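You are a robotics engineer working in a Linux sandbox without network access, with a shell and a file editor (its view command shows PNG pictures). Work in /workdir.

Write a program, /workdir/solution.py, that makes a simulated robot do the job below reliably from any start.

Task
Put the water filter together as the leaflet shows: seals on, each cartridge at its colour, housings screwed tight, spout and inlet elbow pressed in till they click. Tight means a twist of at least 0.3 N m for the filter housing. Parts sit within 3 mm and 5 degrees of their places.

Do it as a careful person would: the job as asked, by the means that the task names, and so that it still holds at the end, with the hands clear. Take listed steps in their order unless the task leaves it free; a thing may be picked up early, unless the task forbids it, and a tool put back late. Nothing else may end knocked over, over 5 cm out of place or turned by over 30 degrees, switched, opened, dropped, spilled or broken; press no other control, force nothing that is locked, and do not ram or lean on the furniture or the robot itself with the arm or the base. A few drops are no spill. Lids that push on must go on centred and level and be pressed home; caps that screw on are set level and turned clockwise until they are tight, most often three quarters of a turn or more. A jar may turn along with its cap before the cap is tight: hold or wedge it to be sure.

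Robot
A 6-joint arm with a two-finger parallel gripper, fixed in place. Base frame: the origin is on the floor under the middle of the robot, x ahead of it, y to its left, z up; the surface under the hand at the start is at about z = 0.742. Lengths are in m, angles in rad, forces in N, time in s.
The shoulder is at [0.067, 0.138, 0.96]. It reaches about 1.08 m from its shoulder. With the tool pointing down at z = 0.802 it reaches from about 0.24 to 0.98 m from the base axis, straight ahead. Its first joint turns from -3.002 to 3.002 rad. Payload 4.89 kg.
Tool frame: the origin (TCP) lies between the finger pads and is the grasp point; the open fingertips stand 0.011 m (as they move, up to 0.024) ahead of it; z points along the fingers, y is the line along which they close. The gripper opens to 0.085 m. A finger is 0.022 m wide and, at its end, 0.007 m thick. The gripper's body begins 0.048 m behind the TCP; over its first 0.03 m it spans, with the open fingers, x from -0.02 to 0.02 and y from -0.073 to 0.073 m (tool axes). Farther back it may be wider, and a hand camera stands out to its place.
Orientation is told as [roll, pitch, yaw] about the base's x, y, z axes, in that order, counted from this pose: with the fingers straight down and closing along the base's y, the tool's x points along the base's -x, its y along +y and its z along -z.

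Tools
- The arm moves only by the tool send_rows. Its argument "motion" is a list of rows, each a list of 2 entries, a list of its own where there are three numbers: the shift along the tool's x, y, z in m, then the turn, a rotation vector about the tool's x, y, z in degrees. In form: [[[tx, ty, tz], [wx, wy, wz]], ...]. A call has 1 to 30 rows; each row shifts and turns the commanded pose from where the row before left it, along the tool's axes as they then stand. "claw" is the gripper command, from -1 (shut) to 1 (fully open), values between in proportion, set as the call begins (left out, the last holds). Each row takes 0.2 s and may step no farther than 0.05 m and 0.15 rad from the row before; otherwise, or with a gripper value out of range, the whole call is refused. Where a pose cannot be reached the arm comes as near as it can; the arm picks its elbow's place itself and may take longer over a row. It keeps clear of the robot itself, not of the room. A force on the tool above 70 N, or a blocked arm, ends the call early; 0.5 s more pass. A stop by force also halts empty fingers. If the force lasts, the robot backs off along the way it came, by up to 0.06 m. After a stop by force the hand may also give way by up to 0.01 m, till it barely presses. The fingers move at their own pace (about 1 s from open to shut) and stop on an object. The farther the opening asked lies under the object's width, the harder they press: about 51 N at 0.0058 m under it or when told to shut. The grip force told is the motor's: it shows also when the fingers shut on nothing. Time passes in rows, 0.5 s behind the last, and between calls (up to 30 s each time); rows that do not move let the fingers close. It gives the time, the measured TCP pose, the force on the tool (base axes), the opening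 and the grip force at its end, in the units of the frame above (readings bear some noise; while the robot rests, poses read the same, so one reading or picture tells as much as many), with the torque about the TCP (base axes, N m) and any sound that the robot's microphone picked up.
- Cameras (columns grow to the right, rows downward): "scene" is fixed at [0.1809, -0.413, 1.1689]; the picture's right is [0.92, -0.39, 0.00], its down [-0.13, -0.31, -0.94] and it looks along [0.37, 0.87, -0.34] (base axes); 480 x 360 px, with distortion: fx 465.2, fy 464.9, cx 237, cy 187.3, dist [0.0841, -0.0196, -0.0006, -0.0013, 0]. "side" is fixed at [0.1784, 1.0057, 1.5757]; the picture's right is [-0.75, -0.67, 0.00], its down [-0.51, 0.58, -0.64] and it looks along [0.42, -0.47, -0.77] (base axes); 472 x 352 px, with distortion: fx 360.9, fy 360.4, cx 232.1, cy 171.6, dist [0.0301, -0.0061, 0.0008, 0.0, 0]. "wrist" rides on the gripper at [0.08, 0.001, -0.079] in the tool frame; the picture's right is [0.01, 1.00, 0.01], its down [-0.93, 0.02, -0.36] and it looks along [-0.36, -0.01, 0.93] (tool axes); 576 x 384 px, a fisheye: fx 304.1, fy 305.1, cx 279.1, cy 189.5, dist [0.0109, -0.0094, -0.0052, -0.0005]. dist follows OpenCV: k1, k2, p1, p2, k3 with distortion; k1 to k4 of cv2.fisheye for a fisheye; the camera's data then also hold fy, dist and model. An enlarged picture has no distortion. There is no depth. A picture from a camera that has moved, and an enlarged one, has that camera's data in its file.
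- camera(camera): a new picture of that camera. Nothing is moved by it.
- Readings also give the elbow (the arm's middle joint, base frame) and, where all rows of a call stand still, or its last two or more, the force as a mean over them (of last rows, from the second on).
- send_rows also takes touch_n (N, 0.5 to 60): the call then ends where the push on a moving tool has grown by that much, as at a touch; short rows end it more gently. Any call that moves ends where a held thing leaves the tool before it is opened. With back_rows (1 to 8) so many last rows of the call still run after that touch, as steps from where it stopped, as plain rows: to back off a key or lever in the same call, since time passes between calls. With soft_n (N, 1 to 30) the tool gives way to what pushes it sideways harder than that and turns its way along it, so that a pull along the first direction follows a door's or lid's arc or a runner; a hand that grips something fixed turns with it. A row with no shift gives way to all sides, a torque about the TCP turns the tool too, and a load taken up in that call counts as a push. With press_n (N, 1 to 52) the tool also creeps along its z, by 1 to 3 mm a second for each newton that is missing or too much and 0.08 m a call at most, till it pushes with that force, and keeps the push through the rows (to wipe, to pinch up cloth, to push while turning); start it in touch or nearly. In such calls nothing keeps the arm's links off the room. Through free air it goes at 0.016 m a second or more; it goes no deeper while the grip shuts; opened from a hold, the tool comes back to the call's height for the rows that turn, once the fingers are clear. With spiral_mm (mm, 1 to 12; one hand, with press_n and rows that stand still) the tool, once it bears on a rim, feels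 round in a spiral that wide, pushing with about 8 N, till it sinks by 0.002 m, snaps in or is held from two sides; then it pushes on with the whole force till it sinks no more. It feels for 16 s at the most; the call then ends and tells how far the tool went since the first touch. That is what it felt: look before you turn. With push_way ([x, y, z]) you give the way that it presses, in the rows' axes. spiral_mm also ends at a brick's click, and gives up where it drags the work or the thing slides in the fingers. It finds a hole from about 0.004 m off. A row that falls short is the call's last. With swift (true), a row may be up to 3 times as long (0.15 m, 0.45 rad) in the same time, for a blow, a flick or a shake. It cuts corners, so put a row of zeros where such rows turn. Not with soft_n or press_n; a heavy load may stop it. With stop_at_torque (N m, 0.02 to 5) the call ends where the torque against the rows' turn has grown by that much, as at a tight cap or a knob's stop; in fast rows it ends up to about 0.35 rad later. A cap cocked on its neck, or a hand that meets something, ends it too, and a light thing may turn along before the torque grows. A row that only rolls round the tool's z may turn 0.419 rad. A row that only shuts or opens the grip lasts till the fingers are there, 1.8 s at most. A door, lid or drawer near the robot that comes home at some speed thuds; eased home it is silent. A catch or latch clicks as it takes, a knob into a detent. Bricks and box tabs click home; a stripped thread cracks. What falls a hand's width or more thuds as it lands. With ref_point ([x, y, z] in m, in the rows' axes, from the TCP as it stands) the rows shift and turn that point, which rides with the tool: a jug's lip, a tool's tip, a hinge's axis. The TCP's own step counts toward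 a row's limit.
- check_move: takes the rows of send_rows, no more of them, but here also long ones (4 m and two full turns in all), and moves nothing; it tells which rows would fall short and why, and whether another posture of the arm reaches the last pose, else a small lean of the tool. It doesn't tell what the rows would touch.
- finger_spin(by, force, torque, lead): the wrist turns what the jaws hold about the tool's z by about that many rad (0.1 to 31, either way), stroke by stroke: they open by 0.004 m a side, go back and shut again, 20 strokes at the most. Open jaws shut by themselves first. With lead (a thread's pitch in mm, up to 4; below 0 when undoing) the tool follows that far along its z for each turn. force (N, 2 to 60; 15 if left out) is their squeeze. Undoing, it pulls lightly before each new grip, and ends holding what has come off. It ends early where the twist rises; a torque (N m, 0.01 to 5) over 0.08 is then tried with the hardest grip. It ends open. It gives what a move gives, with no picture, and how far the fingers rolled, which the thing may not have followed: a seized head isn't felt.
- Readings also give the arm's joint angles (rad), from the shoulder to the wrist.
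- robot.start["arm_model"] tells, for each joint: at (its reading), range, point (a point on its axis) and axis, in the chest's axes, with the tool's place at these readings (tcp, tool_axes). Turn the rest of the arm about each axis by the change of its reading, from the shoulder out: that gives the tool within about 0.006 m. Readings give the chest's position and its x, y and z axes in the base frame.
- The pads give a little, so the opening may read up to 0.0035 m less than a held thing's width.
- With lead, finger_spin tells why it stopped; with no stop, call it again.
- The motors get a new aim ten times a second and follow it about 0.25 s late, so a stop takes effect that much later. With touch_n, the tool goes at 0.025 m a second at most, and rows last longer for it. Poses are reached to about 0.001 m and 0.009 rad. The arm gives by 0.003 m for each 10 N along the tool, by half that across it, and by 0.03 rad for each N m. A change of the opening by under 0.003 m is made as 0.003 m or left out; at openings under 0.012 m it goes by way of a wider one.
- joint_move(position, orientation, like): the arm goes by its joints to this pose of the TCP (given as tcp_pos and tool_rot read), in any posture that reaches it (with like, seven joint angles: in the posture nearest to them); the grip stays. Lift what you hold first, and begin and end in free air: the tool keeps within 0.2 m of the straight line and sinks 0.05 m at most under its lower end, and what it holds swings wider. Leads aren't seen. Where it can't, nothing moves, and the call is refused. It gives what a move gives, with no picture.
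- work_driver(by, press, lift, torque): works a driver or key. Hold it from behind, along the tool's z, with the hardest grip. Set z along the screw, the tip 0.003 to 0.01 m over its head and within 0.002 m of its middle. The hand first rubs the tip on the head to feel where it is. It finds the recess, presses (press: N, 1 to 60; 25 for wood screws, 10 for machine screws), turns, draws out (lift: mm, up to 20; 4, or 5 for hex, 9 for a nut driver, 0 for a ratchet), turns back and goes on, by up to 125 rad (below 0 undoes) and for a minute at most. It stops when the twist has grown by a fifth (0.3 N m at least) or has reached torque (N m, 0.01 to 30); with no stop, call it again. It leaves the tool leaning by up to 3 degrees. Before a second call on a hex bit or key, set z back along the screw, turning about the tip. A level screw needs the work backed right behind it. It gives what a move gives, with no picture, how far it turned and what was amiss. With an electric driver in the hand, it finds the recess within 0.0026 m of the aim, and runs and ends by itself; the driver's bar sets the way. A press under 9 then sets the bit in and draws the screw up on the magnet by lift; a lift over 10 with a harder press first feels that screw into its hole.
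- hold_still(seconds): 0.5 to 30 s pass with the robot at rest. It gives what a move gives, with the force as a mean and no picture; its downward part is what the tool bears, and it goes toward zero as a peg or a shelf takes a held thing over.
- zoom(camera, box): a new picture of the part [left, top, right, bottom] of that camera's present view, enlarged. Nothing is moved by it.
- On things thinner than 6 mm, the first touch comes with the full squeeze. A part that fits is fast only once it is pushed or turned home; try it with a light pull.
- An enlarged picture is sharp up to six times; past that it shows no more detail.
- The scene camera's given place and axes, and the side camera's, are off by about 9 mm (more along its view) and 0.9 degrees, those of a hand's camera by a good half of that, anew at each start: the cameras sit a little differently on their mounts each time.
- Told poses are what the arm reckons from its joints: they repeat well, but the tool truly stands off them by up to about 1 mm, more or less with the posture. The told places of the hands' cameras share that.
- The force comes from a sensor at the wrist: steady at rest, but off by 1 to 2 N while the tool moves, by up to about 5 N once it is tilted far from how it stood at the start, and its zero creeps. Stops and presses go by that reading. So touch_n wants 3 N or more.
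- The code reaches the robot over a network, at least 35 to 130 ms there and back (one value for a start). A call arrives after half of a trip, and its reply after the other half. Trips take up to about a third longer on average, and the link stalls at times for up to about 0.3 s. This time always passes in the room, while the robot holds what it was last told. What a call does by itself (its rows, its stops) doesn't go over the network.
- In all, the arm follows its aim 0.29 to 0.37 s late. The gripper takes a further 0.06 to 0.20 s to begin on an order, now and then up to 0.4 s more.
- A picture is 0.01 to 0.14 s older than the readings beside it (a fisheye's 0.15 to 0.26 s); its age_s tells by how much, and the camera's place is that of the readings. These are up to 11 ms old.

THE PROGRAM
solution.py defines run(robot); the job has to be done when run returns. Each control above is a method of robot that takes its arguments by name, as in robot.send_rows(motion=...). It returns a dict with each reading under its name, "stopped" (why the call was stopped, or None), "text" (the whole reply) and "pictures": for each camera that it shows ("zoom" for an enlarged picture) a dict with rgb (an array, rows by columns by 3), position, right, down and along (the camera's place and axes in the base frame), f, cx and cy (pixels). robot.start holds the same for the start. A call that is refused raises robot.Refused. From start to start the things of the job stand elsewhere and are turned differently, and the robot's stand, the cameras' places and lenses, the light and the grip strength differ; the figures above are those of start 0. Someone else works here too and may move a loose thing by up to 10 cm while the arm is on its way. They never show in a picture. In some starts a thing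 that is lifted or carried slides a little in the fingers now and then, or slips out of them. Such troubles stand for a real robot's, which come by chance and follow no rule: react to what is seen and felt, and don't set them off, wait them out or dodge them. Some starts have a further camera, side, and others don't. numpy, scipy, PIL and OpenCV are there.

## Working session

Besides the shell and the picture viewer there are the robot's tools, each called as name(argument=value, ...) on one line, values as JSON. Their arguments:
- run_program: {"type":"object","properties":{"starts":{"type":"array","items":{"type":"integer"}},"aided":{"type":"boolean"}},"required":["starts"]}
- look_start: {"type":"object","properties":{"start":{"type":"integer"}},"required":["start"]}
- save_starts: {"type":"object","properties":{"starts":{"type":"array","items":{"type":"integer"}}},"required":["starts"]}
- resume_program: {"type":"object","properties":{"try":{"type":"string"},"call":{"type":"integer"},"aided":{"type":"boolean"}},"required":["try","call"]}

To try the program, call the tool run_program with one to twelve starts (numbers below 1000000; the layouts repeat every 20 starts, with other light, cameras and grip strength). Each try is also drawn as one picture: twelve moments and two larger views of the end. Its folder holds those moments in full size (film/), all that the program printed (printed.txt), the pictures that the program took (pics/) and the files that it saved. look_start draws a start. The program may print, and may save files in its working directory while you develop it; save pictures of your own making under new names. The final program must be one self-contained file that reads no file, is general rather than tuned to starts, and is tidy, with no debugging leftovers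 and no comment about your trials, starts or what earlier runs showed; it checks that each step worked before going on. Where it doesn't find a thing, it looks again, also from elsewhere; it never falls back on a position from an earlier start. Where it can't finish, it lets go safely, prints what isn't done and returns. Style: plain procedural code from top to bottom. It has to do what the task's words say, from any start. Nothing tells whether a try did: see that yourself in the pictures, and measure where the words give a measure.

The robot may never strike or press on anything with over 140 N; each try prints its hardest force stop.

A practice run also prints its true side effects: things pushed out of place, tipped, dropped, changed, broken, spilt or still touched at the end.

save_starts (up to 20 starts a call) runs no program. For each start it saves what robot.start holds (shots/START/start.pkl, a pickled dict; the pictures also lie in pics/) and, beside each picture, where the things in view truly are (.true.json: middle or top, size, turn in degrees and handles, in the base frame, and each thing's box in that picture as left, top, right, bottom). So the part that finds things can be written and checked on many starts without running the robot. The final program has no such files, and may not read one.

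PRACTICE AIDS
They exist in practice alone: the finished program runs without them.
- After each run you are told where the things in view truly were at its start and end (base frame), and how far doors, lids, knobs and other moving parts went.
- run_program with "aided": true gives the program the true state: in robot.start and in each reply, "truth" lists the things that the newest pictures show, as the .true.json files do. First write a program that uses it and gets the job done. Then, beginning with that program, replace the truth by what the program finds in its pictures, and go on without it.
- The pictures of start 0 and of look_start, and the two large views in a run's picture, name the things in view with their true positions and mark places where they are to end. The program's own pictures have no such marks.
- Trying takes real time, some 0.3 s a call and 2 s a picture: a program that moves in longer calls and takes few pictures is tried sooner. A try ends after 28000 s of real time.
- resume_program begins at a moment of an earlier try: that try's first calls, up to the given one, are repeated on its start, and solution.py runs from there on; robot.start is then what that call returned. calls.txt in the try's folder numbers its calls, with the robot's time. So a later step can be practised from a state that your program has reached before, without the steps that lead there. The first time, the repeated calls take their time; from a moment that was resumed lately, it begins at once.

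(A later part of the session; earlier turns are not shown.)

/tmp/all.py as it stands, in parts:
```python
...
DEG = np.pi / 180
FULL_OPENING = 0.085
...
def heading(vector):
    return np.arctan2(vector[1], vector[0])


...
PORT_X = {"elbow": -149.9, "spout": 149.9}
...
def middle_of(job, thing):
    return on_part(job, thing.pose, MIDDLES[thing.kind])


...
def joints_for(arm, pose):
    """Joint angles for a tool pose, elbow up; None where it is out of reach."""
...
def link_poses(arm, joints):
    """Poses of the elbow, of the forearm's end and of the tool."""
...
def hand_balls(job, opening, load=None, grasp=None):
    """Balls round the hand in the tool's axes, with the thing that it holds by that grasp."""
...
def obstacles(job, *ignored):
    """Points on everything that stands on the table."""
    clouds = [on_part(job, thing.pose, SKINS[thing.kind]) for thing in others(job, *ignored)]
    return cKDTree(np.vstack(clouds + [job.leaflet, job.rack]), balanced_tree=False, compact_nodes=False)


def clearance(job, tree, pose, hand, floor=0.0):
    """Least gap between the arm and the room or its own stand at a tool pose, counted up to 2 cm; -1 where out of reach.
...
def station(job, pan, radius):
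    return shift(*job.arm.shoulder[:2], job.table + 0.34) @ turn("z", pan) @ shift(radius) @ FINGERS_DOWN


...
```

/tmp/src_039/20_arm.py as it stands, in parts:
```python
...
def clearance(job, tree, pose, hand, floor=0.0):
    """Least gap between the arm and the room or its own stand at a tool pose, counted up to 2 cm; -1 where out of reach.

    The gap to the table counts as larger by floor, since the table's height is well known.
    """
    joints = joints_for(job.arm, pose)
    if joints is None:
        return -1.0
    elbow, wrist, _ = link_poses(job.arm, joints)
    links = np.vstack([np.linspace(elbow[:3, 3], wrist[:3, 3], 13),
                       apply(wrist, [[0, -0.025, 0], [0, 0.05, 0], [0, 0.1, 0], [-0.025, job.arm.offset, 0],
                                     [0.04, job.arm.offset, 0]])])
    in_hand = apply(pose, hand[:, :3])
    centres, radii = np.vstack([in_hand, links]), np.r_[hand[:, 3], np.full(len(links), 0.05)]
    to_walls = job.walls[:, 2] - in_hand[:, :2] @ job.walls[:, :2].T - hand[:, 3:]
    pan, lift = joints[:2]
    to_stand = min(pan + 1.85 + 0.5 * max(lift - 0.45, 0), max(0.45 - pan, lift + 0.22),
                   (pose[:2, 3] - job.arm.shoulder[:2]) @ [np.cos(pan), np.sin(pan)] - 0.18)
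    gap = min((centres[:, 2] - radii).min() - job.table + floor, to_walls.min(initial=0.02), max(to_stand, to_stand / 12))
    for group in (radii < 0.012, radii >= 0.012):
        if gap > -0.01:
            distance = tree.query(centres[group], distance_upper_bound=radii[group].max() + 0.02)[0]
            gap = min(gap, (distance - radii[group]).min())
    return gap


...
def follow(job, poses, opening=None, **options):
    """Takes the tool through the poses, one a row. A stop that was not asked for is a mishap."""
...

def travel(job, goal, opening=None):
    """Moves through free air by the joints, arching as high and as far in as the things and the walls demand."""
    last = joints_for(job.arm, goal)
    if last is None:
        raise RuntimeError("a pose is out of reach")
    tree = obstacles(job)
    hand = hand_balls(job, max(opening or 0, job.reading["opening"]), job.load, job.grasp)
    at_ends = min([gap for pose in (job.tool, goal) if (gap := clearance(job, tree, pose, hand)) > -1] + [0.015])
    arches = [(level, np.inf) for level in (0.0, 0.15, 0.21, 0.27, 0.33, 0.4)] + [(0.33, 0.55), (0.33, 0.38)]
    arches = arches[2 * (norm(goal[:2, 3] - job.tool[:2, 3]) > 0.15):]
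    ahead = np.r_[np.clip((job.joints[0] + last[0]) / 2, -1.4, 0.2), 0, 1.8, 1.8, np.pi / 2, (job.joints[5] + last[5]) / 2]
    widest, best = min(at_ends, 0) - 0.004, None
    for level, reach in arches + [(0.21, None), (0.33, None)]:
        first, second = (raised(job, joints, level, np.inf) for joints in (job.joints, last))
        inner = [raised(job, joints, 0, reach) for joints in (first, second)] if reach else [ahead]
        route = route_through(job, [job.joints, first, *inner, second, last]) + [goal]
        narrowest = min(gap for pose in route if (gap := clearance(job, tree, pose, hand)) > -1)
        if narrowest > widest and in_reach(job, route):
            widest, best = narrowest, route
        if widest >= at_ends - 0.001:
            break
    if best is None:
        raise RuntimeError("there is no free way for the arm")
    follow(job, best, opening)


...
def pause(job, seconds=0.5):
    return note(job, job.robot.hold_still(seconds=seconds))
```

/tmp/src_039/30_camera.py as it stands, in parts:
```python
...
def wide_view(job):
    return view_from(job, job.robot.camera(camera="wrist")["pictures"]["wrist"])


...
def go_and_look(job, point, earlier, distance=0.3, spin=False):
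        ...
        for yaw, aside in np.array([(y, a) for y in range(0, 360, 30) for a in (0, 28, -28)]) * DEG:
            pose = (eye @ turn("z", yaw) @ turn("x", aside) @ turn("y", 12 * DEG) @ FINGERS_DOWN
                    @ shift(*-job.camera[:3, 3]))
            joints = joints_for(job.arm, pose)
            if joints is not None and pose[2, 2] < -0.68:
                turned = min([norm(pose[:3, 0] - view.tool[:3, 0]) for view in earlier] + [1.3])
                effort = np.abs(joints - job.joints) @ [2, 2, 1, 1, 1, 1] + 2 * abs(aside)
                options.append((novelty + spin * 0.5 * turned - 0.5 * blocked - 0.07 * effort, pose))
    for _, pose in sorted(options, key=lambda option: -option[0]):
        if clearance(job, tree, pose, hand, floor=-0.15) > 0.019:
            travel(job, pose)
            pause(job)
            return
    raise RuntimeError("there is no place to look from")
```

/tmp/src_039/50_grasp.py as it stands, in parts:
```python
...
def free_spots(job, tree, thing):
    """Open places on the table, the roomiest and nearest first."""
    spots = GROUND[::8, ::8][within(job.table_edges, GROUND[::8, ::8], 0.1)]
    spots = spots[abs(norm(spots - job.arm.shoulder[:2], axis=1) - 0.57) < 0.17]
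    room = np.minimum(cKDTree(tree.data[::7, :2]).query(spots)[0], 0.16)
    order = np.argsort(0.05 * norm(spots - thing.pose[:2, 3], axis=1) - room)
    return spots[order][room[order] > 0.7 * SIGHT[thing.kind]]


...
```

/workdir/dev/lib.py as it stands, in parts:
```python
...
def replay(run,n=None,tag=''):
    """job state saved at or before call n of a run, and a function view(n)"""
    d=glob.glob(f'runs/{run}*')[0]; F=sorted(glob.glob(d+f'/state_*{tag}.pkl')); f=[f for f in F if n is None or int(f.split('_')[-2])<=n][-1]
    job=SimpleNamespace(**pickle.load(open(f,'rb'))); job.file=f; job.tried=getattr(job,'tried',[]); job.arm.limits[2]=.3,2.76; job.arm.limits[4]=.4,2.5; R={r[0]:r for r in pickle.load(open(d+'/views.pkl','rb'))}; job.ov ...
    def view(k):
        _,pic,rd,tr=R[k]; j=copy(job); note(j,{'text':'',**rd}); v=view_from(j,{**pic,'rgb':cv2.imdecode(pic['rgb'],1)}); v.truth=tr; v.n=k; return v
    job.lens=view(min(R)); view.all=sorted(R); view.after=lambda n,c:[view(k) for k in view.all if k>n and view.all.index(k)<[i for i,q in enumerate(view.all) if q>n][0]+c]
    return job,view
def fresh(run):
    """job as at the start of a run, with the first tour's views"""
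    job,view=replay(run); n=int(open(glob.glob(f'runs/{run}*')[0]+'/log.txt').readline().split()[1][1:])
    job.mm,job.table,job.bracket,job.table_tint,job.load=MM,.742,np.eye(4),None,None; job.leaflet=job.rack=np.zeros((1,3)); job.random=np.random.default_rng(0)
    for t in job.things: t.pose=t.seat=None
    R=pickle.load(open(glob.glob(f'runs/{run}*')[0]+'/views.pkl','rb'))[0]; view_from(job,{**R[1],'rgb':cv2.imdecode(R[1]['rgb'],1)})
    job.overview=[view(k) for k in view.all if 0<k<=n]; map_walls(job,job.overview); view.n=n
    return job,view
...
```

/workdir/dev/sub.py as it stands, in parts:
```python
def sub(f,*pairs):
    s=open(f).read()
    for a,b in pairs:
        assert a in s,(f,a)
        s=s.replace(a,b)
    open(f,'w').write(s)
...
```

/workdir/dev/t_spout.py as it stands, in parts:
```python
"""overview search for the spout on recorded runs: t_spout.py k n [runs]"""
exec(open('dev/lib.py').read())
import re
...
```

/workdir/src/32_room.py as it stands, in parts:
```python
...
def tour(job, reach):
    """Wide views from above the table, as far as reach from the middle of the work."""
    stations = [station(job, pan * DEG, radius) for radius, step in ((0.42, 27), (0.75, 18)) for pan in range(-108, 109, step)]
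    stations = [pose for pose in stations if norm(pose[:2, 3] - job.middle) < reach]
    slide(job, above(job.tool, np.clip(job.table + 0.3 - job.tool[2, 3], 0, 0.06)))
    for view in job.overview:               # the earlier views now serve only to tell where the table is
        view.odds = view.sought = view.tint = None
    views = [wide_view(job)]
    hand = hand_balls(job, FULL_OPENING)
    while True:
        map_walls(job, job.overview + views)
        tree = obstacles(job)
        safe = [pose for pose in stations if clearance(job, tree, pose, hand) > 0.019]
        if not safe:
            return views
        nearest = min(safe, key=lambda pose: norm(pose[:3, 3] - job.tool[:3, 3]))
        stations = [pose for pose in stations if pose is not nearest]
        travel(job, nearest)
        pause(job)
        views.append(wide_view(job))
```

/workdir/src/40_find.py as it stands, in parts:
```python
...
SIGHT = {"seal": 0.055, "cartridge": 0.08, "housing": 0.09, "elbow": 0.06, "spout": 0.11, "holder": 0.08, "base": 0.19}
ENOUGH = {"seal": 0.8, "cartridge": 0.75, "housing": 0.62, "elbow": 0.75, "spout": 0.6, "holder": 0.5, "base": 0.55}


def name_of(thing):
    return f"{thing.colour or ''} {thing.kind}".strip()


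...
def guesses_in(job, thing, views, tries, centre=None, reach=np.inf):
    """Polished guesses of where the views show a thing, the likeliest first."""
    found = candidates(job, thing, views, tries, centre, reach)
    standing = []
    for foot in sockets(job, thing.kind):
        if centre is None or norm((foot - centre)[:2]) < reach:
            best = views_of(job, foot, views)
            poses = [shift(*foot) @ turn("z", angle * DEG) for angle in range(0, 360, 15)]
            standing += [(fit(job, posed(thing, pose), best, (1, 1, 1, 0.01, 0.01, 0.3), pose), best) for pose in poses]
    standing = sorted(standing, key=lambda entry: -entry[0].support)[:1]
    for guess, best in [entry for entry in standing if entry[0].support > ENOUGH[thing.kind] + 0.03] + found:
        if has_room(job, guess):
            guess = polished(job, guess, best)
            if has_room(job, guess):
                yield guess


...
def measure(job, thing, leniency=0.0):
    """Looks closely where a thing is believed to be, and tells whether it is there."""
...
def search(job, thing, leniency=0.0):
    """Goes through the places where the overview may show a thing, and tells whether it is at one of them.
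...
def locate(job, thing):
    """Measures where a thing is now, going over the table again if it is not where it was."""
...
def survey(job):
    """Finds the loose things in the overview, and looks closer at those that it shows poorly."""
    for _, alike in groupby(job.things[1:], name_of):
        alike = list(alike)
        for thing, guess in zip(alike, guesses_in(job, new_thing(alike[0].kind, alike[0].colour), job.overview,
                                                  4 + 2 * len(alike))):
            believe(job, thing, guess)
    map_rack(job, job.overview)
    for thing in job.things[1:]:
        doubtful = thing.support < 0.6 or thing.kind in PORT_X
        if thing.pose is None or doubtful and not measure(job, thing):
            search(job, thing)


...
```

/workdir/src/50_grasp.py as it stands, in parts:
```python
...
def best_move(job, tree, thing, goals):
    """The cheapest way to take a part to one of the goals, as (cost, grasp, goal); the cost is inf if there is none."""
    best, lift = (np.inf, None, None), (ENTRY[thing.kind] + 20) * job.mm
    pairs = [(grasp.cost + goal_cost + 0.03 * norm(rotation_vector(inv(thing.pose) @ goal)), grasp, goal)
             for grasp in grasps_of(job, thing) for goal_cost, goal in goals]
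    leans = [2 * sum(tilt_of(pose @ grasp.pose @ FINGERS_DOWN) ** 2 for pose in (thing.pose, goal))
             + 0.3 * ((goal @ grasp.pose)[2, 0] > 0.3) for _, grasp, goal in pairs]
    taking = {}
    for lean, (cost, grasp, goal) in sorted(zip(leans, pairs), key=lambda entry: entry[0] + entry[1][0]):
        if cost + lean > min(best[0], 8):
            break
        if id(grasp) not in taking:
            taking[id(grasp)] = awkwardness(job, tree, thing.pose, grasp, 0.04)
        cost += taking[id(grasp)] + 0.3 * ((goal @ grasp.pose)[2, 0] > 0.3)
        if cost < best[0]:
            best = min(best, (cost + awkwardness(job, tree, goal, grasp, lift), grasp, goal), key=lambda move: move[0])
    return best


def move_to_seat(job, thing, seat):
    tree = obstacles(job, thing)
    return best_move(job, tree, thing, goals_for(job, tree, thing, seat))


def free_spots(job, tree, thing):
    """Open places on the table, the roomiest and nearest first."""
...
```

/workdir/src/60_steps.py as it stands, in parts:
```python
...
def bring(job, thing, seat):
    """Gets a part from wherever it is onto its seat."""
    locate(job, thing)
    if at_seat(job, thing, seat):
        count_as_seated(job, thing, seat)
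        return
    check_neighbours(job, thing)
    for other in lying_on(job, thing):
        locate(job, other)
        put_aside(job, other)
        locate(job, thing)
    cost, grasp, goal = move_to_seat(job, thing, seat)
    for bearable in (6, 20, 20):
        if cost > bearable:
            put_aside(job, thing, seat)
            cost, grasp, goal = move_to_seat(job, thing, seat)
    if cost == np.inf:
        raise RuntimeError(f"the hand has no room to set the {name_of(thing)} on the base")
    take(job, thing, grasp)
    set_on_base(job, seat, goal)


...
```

View /workdir/pics/m.png

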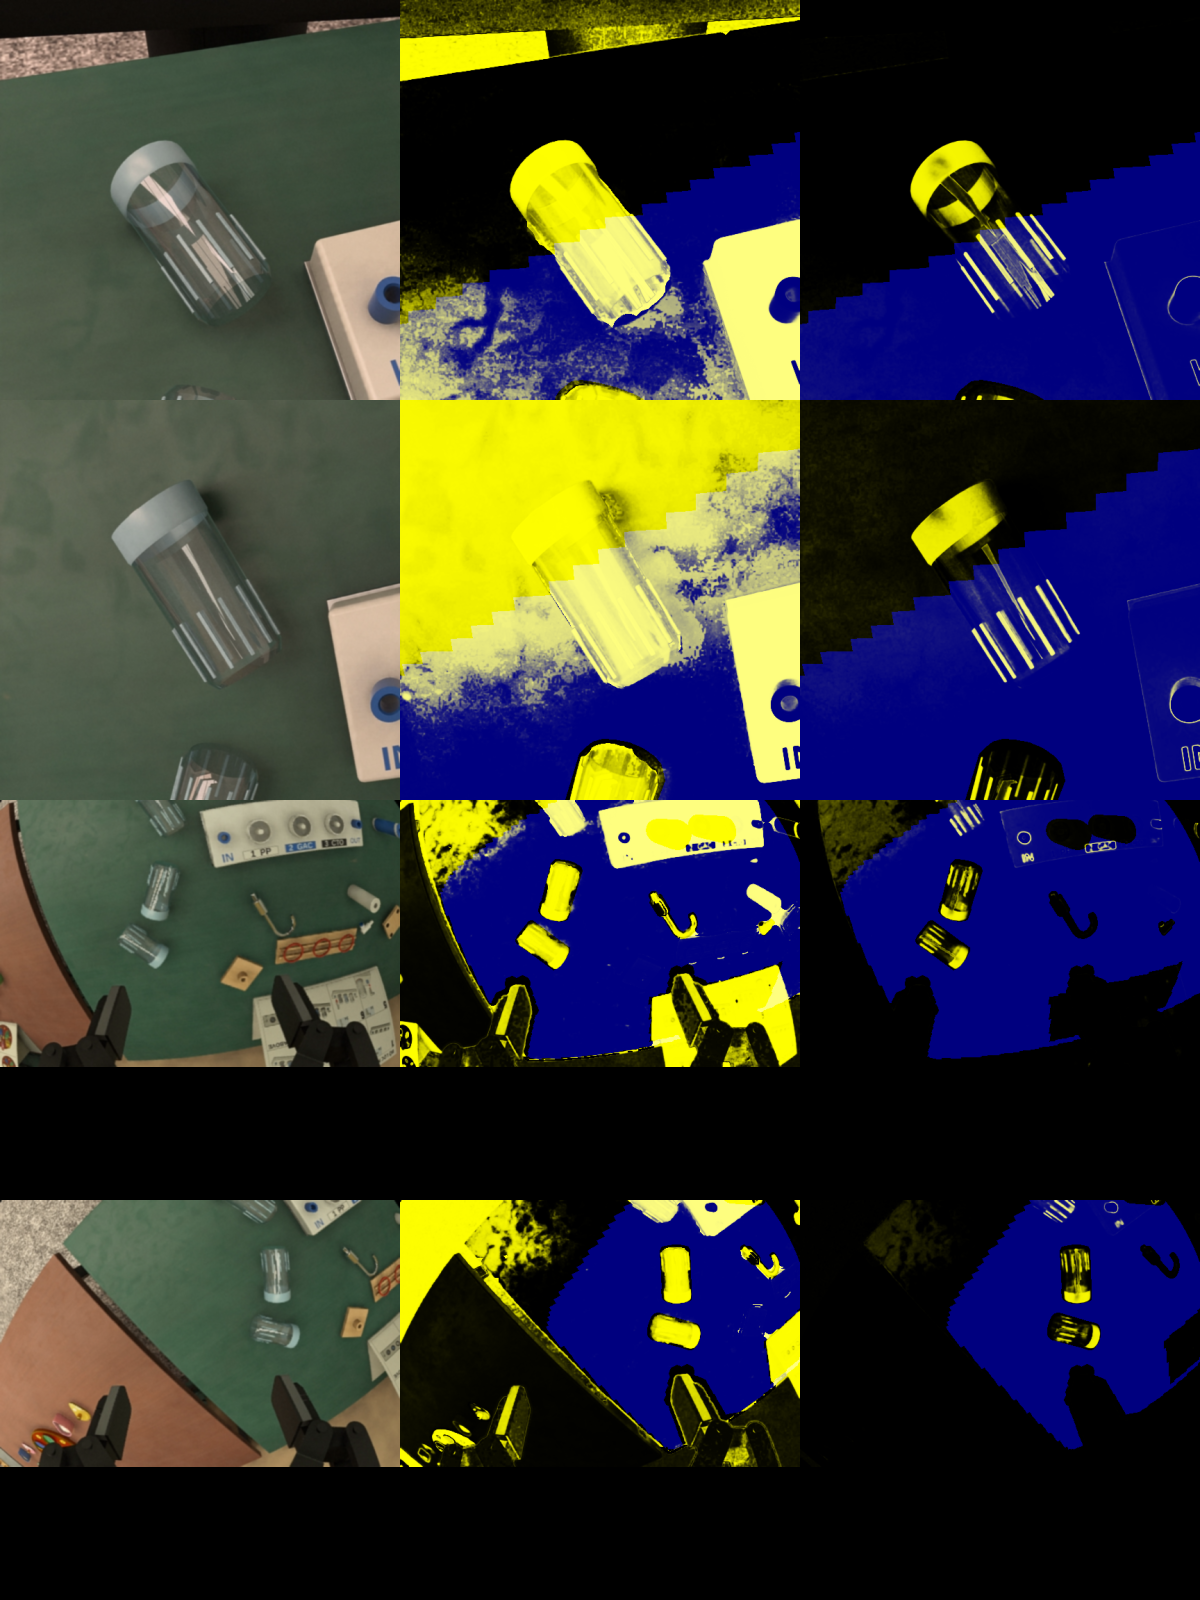

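```bash
cd /workdir; cat > /tmp/a.py <<'E'
exec(open('dev/lib.py').read())
for n in (822,853,914):
    job,view=replay('040_start249',n,'mishap'); pan,lift=job.joints[:2]; print(np.round(job.joints,2),pan + 1.85 + 0.5 * max(lift - 0.45, 0))
for d in sorted(glob.glob('runs/040_start*/log.txt')):
    job,view=replay(d[5:-8],400,'survey'); hand=hand_balls(job,FULL_OPENING); tree=obstacles(job)
    print(d[-11:-8],np.round(job.arm.shoulder,2),[(r,''.join('.o'[int(clearance(job,tree,station(job,p*DEG,r),hand)>.019)] if norm(station(job,p*DEG,r)[:2,3]-job.middle)<.48 else ' ' for p in range(-108,109,18))) for r in (.3,.33,.36)],np.round(joints_for(job.arm,station(job,0,.3)),2))
E
python /tmp/a.py; grep -h "robot's body" runs/0[34]*/log.txt | cut -c1-60 | wc -l;  grep -l "robot's body" runs/0[34]*/log.txt | tr '\n' ' '
```

```text
[-1.69  0.83  2.58  4.24  1.88 -2.87] 0.349
[-1.64  0.87  2.65  4.35  1.91 -2.84] 0.42000000000000015
[-1.61  0.9   2.67  4.38  1.94 -2.82] 0.46250000000000013
222 [0.06 0.   0.96] [(0.3, '   oooooo    '), (0.33, '   oooooo    '), (0.36, '   oooooo    ')] [-0.46 -0.55  2.12  1.57  1.57 -0.46]
225 [ 0.06 -0.    0.96] [(0.3, '  ooo        '), (0.33, ' .oooo       '), (0.36, ' .oooo       ')] [-0.46 -0.55  2.14  1.59  1.57 -0.46]
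227 [0.06 0.   0.96] [(0.3, '..ooo        '), (0.33, '..ooo        '), (0.36, '..ooo        ')] [-0.46 -0.55  2.13  1.57  1.57 -0.46]
228 [ 0.06 -0.    0.96] [(0.3, '    ooooo.   '), (0.33, '    ooooo.   '), (0.36, '    ooooo.   ')] [-0.46 -0.55  2.12  1.57  1.57 -0.46]
230 [ 0.06 -0.    0.96] [(0.3, '    ooooo... '), (0.33, '    ooooo... '), (0.36, '    ooooo... ')] [-0.46 -0.55  2.1   1.54  1.57 -0.46]
233 [0.06 0.   0.96] [(0.3, '       oo.   '), (0.33, '       oo..  '), (0.36, '       oo..  ')] [-0.46 -0.55  2.11  1.56  1.57 -0.46]
235 [ 0.06 -0.    0.96] [(0.3, '    ooooo    '), (0.33, '    ooooo    '), (0.36, '    ooooo    ')] [-0.46 -0.55  2.12  1.57  1.57 -0.46]
249 [0.06 0.   0.96] [(0.3, ' .ooooo      '), (0.33, ' .ooooo      '), (0.36, ' .ooooo      ')] [-0.46 -0.55  2.12  1.56  1.57 -0.46]
258 [ 0.06 -0.    0.96] [(0.3, '   oooooo    '), (0.33, '   oooooo    '), (0.36, '   oooooo    ')] [-0.46 -0.55  2.1   1.55  1.57 -0.46]
10
runs/039_start227/log.txt runs/040_start249/log.txt 
```

```bash
cd /workdir; cat > /tmp/a.py <<'E'
exec(open('dev/lib.py').read())
R=[]
for d in sorted(glob.glob('runs/0[34]*_start*/views.pkl')):
    F=glob.glob(d[:-9]+'state_*end.pkl')
    if not F: continue
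    arm=pickle.load(open(F[0],'rb'))['arm']
    for r in pickle.load(open(d,'rb')):
        q=np.delete(r[2]['joint angles'],2); w=link_poses(arm,q)[1][:3,3]-arm.shoulder
        R.append((norm(w[:2]+[.16,0]),*w,q[0],int(d.split('start')[1].split('/')[0]),r[0]))
R=np.array(sorted(R)); np.set_printoptions(suppress=True); print(np.round(R[R[:,3]<.05][:10],2)); print(np.round(R[:6],2))
E
python /tmp/a.py; sed -n '1042,1043p' runs/039_start227/calls.txt | cut -c1-200
```

```text
[[   0.22   -0.     -0.16   -0.08   -1.57  249.    913.  ]
 [   0.23   -0.01   -0.17   -0.08   -1.61  249.    852.  ]
 [   0.23   -0.01   -0.17   -0.08   -1.6   249.    943.  ]
 [   0.24   -0.02   -0.19   -0.08   -1.67  249.    883.  ]
 [   0.24   -0.02   -0.2    -0.08   -1.67  249.    821.  ]
 [   0.26   -0.12   -0.26   -0.09   -2.    227.    415.  ]
 [   0.28    0.08   -0.15    0.04   -1.11  151.     54.  ]
 [   0.29    0.11    0.11    0.02    0.82  226.    881.  ]
 [   0.29    0.11    0.11    0.03    0.8   223.    682.  ]
 [   0.31   -0.11   -0.3    -0.04   -1.92  227.   1071.  ]]
[[   0.18   -0.02   -0.11    0.2    -1.76  249.    260.  ]
 [   0.21    0.04   -0.08    0.23   -1.16  151.     59.  ]
 [   0.22    0.02   -0.13    0.24   -1.44  208.    781.  ]
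 [   0.22    0.02   -0.13    0.24   -1.44  208.    782.  ]
 [   0.22   -0.     -0.15    0.18   -1.59  149.   1030.  ]
 [   0.22   -0.     -0.16    0.19   -1.59  249.    807.  ]]
1042 1880.7 s camera
1043 1881.4 s check_move
```

```bash
cd /workdir; cp -r src /tmp/src_040; cat > /tmp/e.py <<'E'
exec(open('dev/sub.py').read())
sub('src/20_arm.py',
('''    pan, lift = joints[:2]
    to_stand = min(pan + 1.85 + 0.5 * max(lift - 0.45, 0), max(0.45 - pan, lift + 0.22),
''','''    pan, lift = joints[:2]
    x, y, z = wrist[:3, 3] - job.arm.shoulder
    to_stand = min(pan + 1.85 + 0.5 * max(lift - 0.45, 0), max(0.45 - pan, lift + 0.22),
                   np.hypot(x + 0.16, y) + 0.6 * max(z, 0) - 0.255,
'''))
sub('src/32_room.py',
('''    stations = [station(job, pan * DEG, radius) for radius, step in ((0.42, 27), (0.75, 18)) for pan in range(-108, 109, step)]
''','''    stations = [station(job, pan * DEG, radius) for radius, step in ((0.31, 36), (0.44, 27), (0.75, 18))
                for pan in range(-108, 109, step)]
'''),
('''stations if norm(pose[:2, 3] - job.middle) < reach]''','''stations if norm(pose[:2, 3] - job.middle) < reach]'''))
sub('src/40_find.py',
('''ENOUGH = {"seal": 0.8, "cartridge": 0.75, "housing": 0.62, "elbow": 0.75, "spout": 0.6, "holder": 0.5, "base": 0.55}
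''','''ENOUGH = {"seal": 0.8, "white cartridge": 0.75, "blue cartridge": 0.7, "black cartridge": 0.62, "housing": 0.62,
          "elbow": 0.75, "spout": 0.6, "holder": 0.5, "base": 0.55}
'''),
('ENOUGH[thing.kind]','ENOUGH[name_of(thing)]'),('0.48','0.5'))
sub('src/50_grasp.py',
('''    """Open places on the table, the roomiest and nearest first."""''','''    """Open places on the table, the roomiest and nearest first, and those beside the robot last."""'''),
('''    order = np.argsort(0.05 * norm(spots - thing.pose[:2, 3], axis=1) - room)
''','''    beside = np.maximum(abs(heading((spots - job.arm.shoulder[:2]).T)) - 1, 0)
    order = np.argsort(0.05 * norm(spots - thing.pose[:2, 3], axis=1) + 0.15 * beside - room)
'''))
sub('src/60_steps.py',
('''    for bearable in (6, 20, 20):
''','''    failures = sum(norm(tool[:3, 3] - middle_of(job, thing)) < 0.08 for tool in job.tried)
    for bearable in (6 if failures < 2 else 0, 20, 20):
'''),
('''    """Gets a part from wherever it is onto its seat."""''','''    """Gets a part from wherever it is onto its seat; by way of an open place if it lies awkwardly."""'''))
E
python /tmp/e.py; diff -r /tmp/src_040 src | grep -c '^>' ; grep -n "0\.5," src/40_find.py | head; grep -n "reach" src/40_find.py | head -20; grep -B4 -A12 "MISHAP" runs/040_start235/log.txt | cut -c1-170; grep -B4 -A12 "MISHAP" runs/040_start222/log.txt | cut -c1-170; grep -B3 -A25 "MISHAP" runs/040_start225/log.txt | cut -c1-170;  grep -B3 -A16 "MISHAP" runs/040_start233/log.txt | cut -c1-170
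```

```text
18
5:          "elbow": 0.75, "spout": 0.6, "holder": 0.5, "base": 0.55}
40:    for reach in (0.5, 0.8):
135:    for reach, leniency in ((0.5, 0), (0.8, 0.08)):
26:        for reach in (10, 5, 1):
27:            base = fit(trial, base, views, reach=reach, calibrate=True)
40:    for reach in (0.5, 0.8):
41:        job.overview = tour(job, reach)
69:def guesses_in(job, thing, views, tries, centre=None, reach=np.inf):
71:    found = candidates(job, thing, views, tries, centre, reach)
74:        if centre is None or norm((foot - centre)[:2]) < reach:
135:    for reach, leniency in ((0.5, 0), (0.8, 0.08)):
136:        job.overview = tour(job, reach)
149:        seen = fit(job, job.base, views, reach=8)
1078 c639 == elbow real 2325
1091 c651 measure elbow True 0.89 (944.7 148.4 764.2) t90 moved 0.5 
1091 c652 aside elbow
1091 c652 take elbow w 18 cost 1.0 tilt 10 awk 1.5
1133 c664 MISHAP the fingers stopped short of their hold ['bring', 'put_aside', 'take'] (946.6 167.7 788.5) t170 0.0299 [-0.7, -0.1, 1.0]
1149 c676   base 0.95 moved 0.6 -0.1deg 
1149 c676 near
1158 c684 measure holder True 0.73 (963.9 209.3 740.2) t1 moved 3.1 
1171 c696 measure elbow True 0.83 (945.9 148.9 763.9) t90 moved 1.4 
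1171 c697 aside elbow
1171 c697 take elbow w 35 cost 0.0 tilt 25 awk 3.2
1222 c709   taken dz -1.0 open 35.2
1244 c726 measure elbow True 0.90 (708.7 271.0 749.6) t90 moved 1.3 
1244 c726 take elbow w 35 cost 0.0 tilt 45 awk 1.5
1263 c739   taken dz -0.7 open 35.2
1269 c743   base moved False 0.74 77 [ 0.2 -0.  -0. ]
1269 c743   in hand  lean 45
 750 c457   push 5 proud -0.2
 750 c457 == housing real 1518
 758 c465 measure housing True 0.79 (438.7 -210.5 769.5) t92 moved 1.6 
 758 c466 take housing w 54 cost 0.0 tilt 45 awk 1.2
 765 c470 MISHAP the housing is not where it was ['bring', 'take'] (532.2 -281.2 809.1) t135 0.0655 [0.8, 1.4, 1.7]
 779 c480   base 0.98 moved 0.3 0.1deg 
 779 c480 near
 789 c488 measure housing True 0.80 (534.2 -443.4 768.3) t89 moved 1.2 
 807 c504 measure housing True 0.77 (371.2 -252.2 768.2) t89 moved 79.3 
 807 c505 take housing w 54 cost 0.0 tilt 45 awk 1.2
 825 c515   taken dz -0.8 open 54.3
 832 c521   base moved False 0.79 76 [-0.4  0.7  0. ]
 832 c521   in hand  lean 44
 854 c526   seated (0.1 -0.1 10.6) t0 [-3.7, -1.2, -1.8]
 879 c537   screw dz -2.6  0 [2.9] 4
 898 c544   screw dz -2.9  -1 [2.9] 5
 915 c550   screw dz -2.9  0 [2.9] 3
 334 c231 take seal w 7 cost 0.0 tilt 0 awk 1.0
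 358 c244   taken dz 1.1 open 6.1
 364 c248   base moved False 0.95 442 [-0.3 -0.1 -0.1]
 365 c250 MISHAP the seal has slipped out ['bring', 'set_on_base', 'ring_middle'] (341.1 -407.0 838.5) t180 0.0061 [0.3, 1.0, 0.4]
 380 c262   base 0.98 moved 0.3 -0.1deg 
 380 c262 near
 387 c270 measure white cartridge True 0.94 (517.2 -249.2 732.4) t0 moved 0.8 
 395 c278 measure housing True 0.72 (158.8 -608.6 760.6) t90 moved 0.4 
 406 c286 measure seal False 0.98 (319.5 -391.6 815.1) t0 moved 0.0 
 448 c320 tour 0.48 9
 460 c328 measure seal True 0.99 (549.0 -670.6 749.9) t1 moved 1.6 
 460 c329 take seal w 7 cost 0.0 tilt 1 awk 0.1
 475 c339   taken dz 1.7 open 6.1
 481 c343   base moved False 0.97 360 [-0.3  0.1 -0. ]
 482 c345   ring [-3.8  3.7] 
 485 c347   seated (0.0 0.8 18.7) t0 [0.0, 0.3, 0.7]
 516 c371   seal (flat)
 516 c371 == white cartridge real 860
 526 c379 measure white cartridge True 0.96 (517.5 -249.3 731.9) t0 moved 0.6 
 526 c380 take white cartridge w 37 cost 0.0 tilt 0 awk 0.0
 542 c391   taken dz -0.4 open 36.3
 547 c395   base moved False 0.87 389 [-0.  0. -0.]
 547 c395   in hand  lean 0
 555 c397   seated (0.6 0.4 11.6) t0 [0.8, 0.4, -0.7]
 570 c406   push 52 proud -0.2
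 570 c406 == blue cartridge real 996
 578 c414 measure blue cartridge True 0.92 (623.7 -213.3 732.2) t0 moved 1.7 
 578 c415 take blue cartridge w 37 cost 0.0 tilt 0 awk 0.0
 594 c425   taken dz 0.5 open 36.3
 704 c456 measure housing True 0.77 (442.2 44.3 770.4) t89 moved 3.6 
 704 c457 take housing w 54 cost 0.0 tilt 45 awk 1.2
 720 c467    ! [] stopped in row 8: the held thing left the tool
 722 c467 MISHAP stopped in row 8: the held thing left the tool ['bring', 'take', 'touch', 'slide', 'follow'] (519.4 76.3 815.5) t135 0.0491 [-3.5, 2.6, 1.5]
 749 c483   base 0.95 moved 0.5 0.1deg 
 749 c483 near
 758 c491 measure housing True 0.84 (578.4 145.1 771.3) t90 moved 1.7 
 766 c499 measure housing True 0.83 (457.7 35.8 771.8) t91 moved 27.4 
 766 c500 take housing w 54 cost 0.0 tilt 45 awk 1.2
 783 c511   taken dz -1.2 open 54.4
 790 c516   base moved False 0.28 14 [-0.1 -0.4 -0. ]
 790 c516   in hand  lean 46
 811 c521   seated (1.0 1.2 12.4) t0 [2.2, -0.8, -4.3]
 843 c538   screw dz -2.8  1 [2.9] 6
 864 c545   screw dz -2.5  0 [2.9] 8
 884 c551   screw dz -2.9  1 [2.9] 6
 916 c568   screw dz -2.3  1 [1.4] -22 -22 30 30 47 48 48 49 76
 927 c579   base 0.96 moved 0.7 -0.3deg 
 941 c587   push 5 proud 0.2
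 941 c587 == housing real 2255
```

View /workdir/runs/040_start230/film.png

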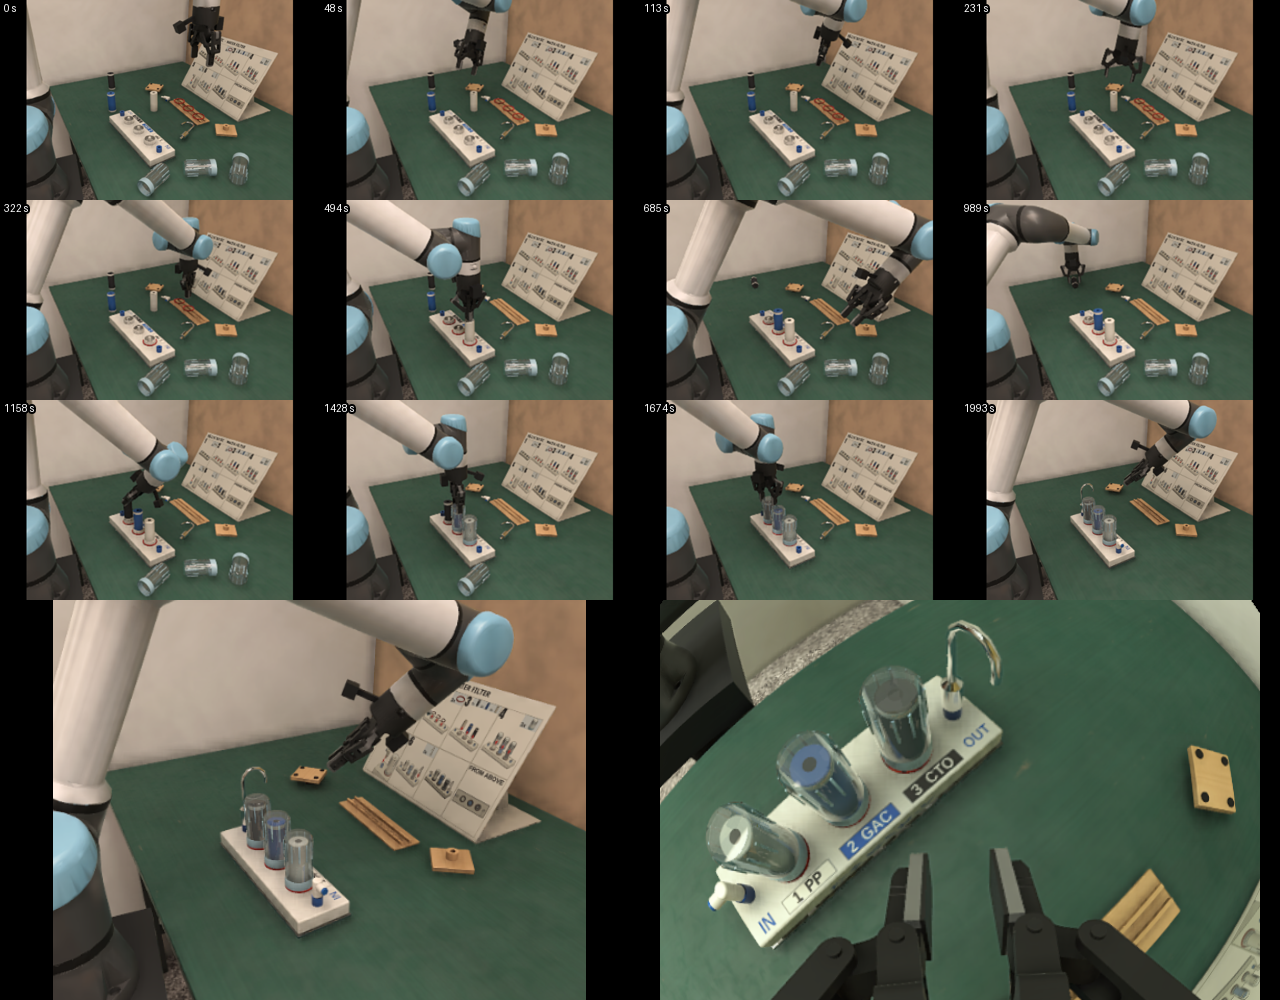

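```bash
cd /workdir; cat > /tmp/e.py <<'E'
exec(open('dev/sub.py').read())
sub('src/20_arm.py',
('''def travel(job, goal, opening=None):
    """Moves through free air by the joints, arching as high and as far in as the things and the walls demand."""
    last = joints_for(job.arm, goal)
    if last is None:
        raise RuntimeError("a pose is out of reach")
''','''def free_route(job, goal, opening=None):
    """A way by the joints that arches as high and as far in as the things and the walls demand; None if there is none."""
    last = joints_for(job.arm, goal)
    if last is None:
        return None
'''),
('''    if best is None:
        raise RuntimeError("there is no free way for the arm")
    follow(job, best, opening)
''','''    return best


def travel(job, goal, opening=None):
    route = free_route(job, goal, opening)
    if route is None:
        raise RuntimeError("there is no free way for the arm")
    follow(job, route, opening)
'''))
sub('src/30_camera.py',
('''    for _, pose in sorted(options, key=lambda option: -option[0]):
        if clearance(job, tree, pose, hand, floor=-0.15) > 0.019:
            travel(job, pose)
            pause(job)
            return
''','''    options.sort(key=lambda option: -option[0])
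    for pose in islice((pose for _, pose in options if clearance(job, tree, pose, hand, floor=-0.15) > 0.019), 8):
        if route := free_route(job, pose):
            follow(job, route)
            pause(job)
            return
'''))
sub('src/32_room.py',
('''        travel(job, nearest)
        pause(job)
        views.append(wide_view(job))
''','''        if route := free_route(job, nearest):
            follow(job, route)
            pause(job)
            views.append(wide_view(job))
'''))
sub('src/40_find.py',
('''        doubtful = thing.support < 0.6 or thing.kind in PORT_X
        if thing.pose is None or doubtful and not measure(job, thing):
            search(job, thing)
''','''        doubtful = thing.support < 0.6 or thing.kind in (*PORT_X, "holder")
        if (thing.pose is None or doubtful and not measure(job, thing)) and not search(job, thing):
            with suppress(RuntimeError):
                locate(job, thing)
'''),
('''and looks closer at those that it shows poorly."""''','''and looks closer, or from elsewhere, for those that it shows poorly."""'''))
sub('dev/lib.py',("job.overview=[view(k) for k in view.all if 0<k<=n]","job.overview=[view(k) for k in view.all[1:] if k<=n]"))
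E
python /tmp/e.py; dev/mk.sh; timeout 500 python dev/smoke.py | tail -5 | cut -c1-200
```

```text
The water filter is assembled.
747 calls
```

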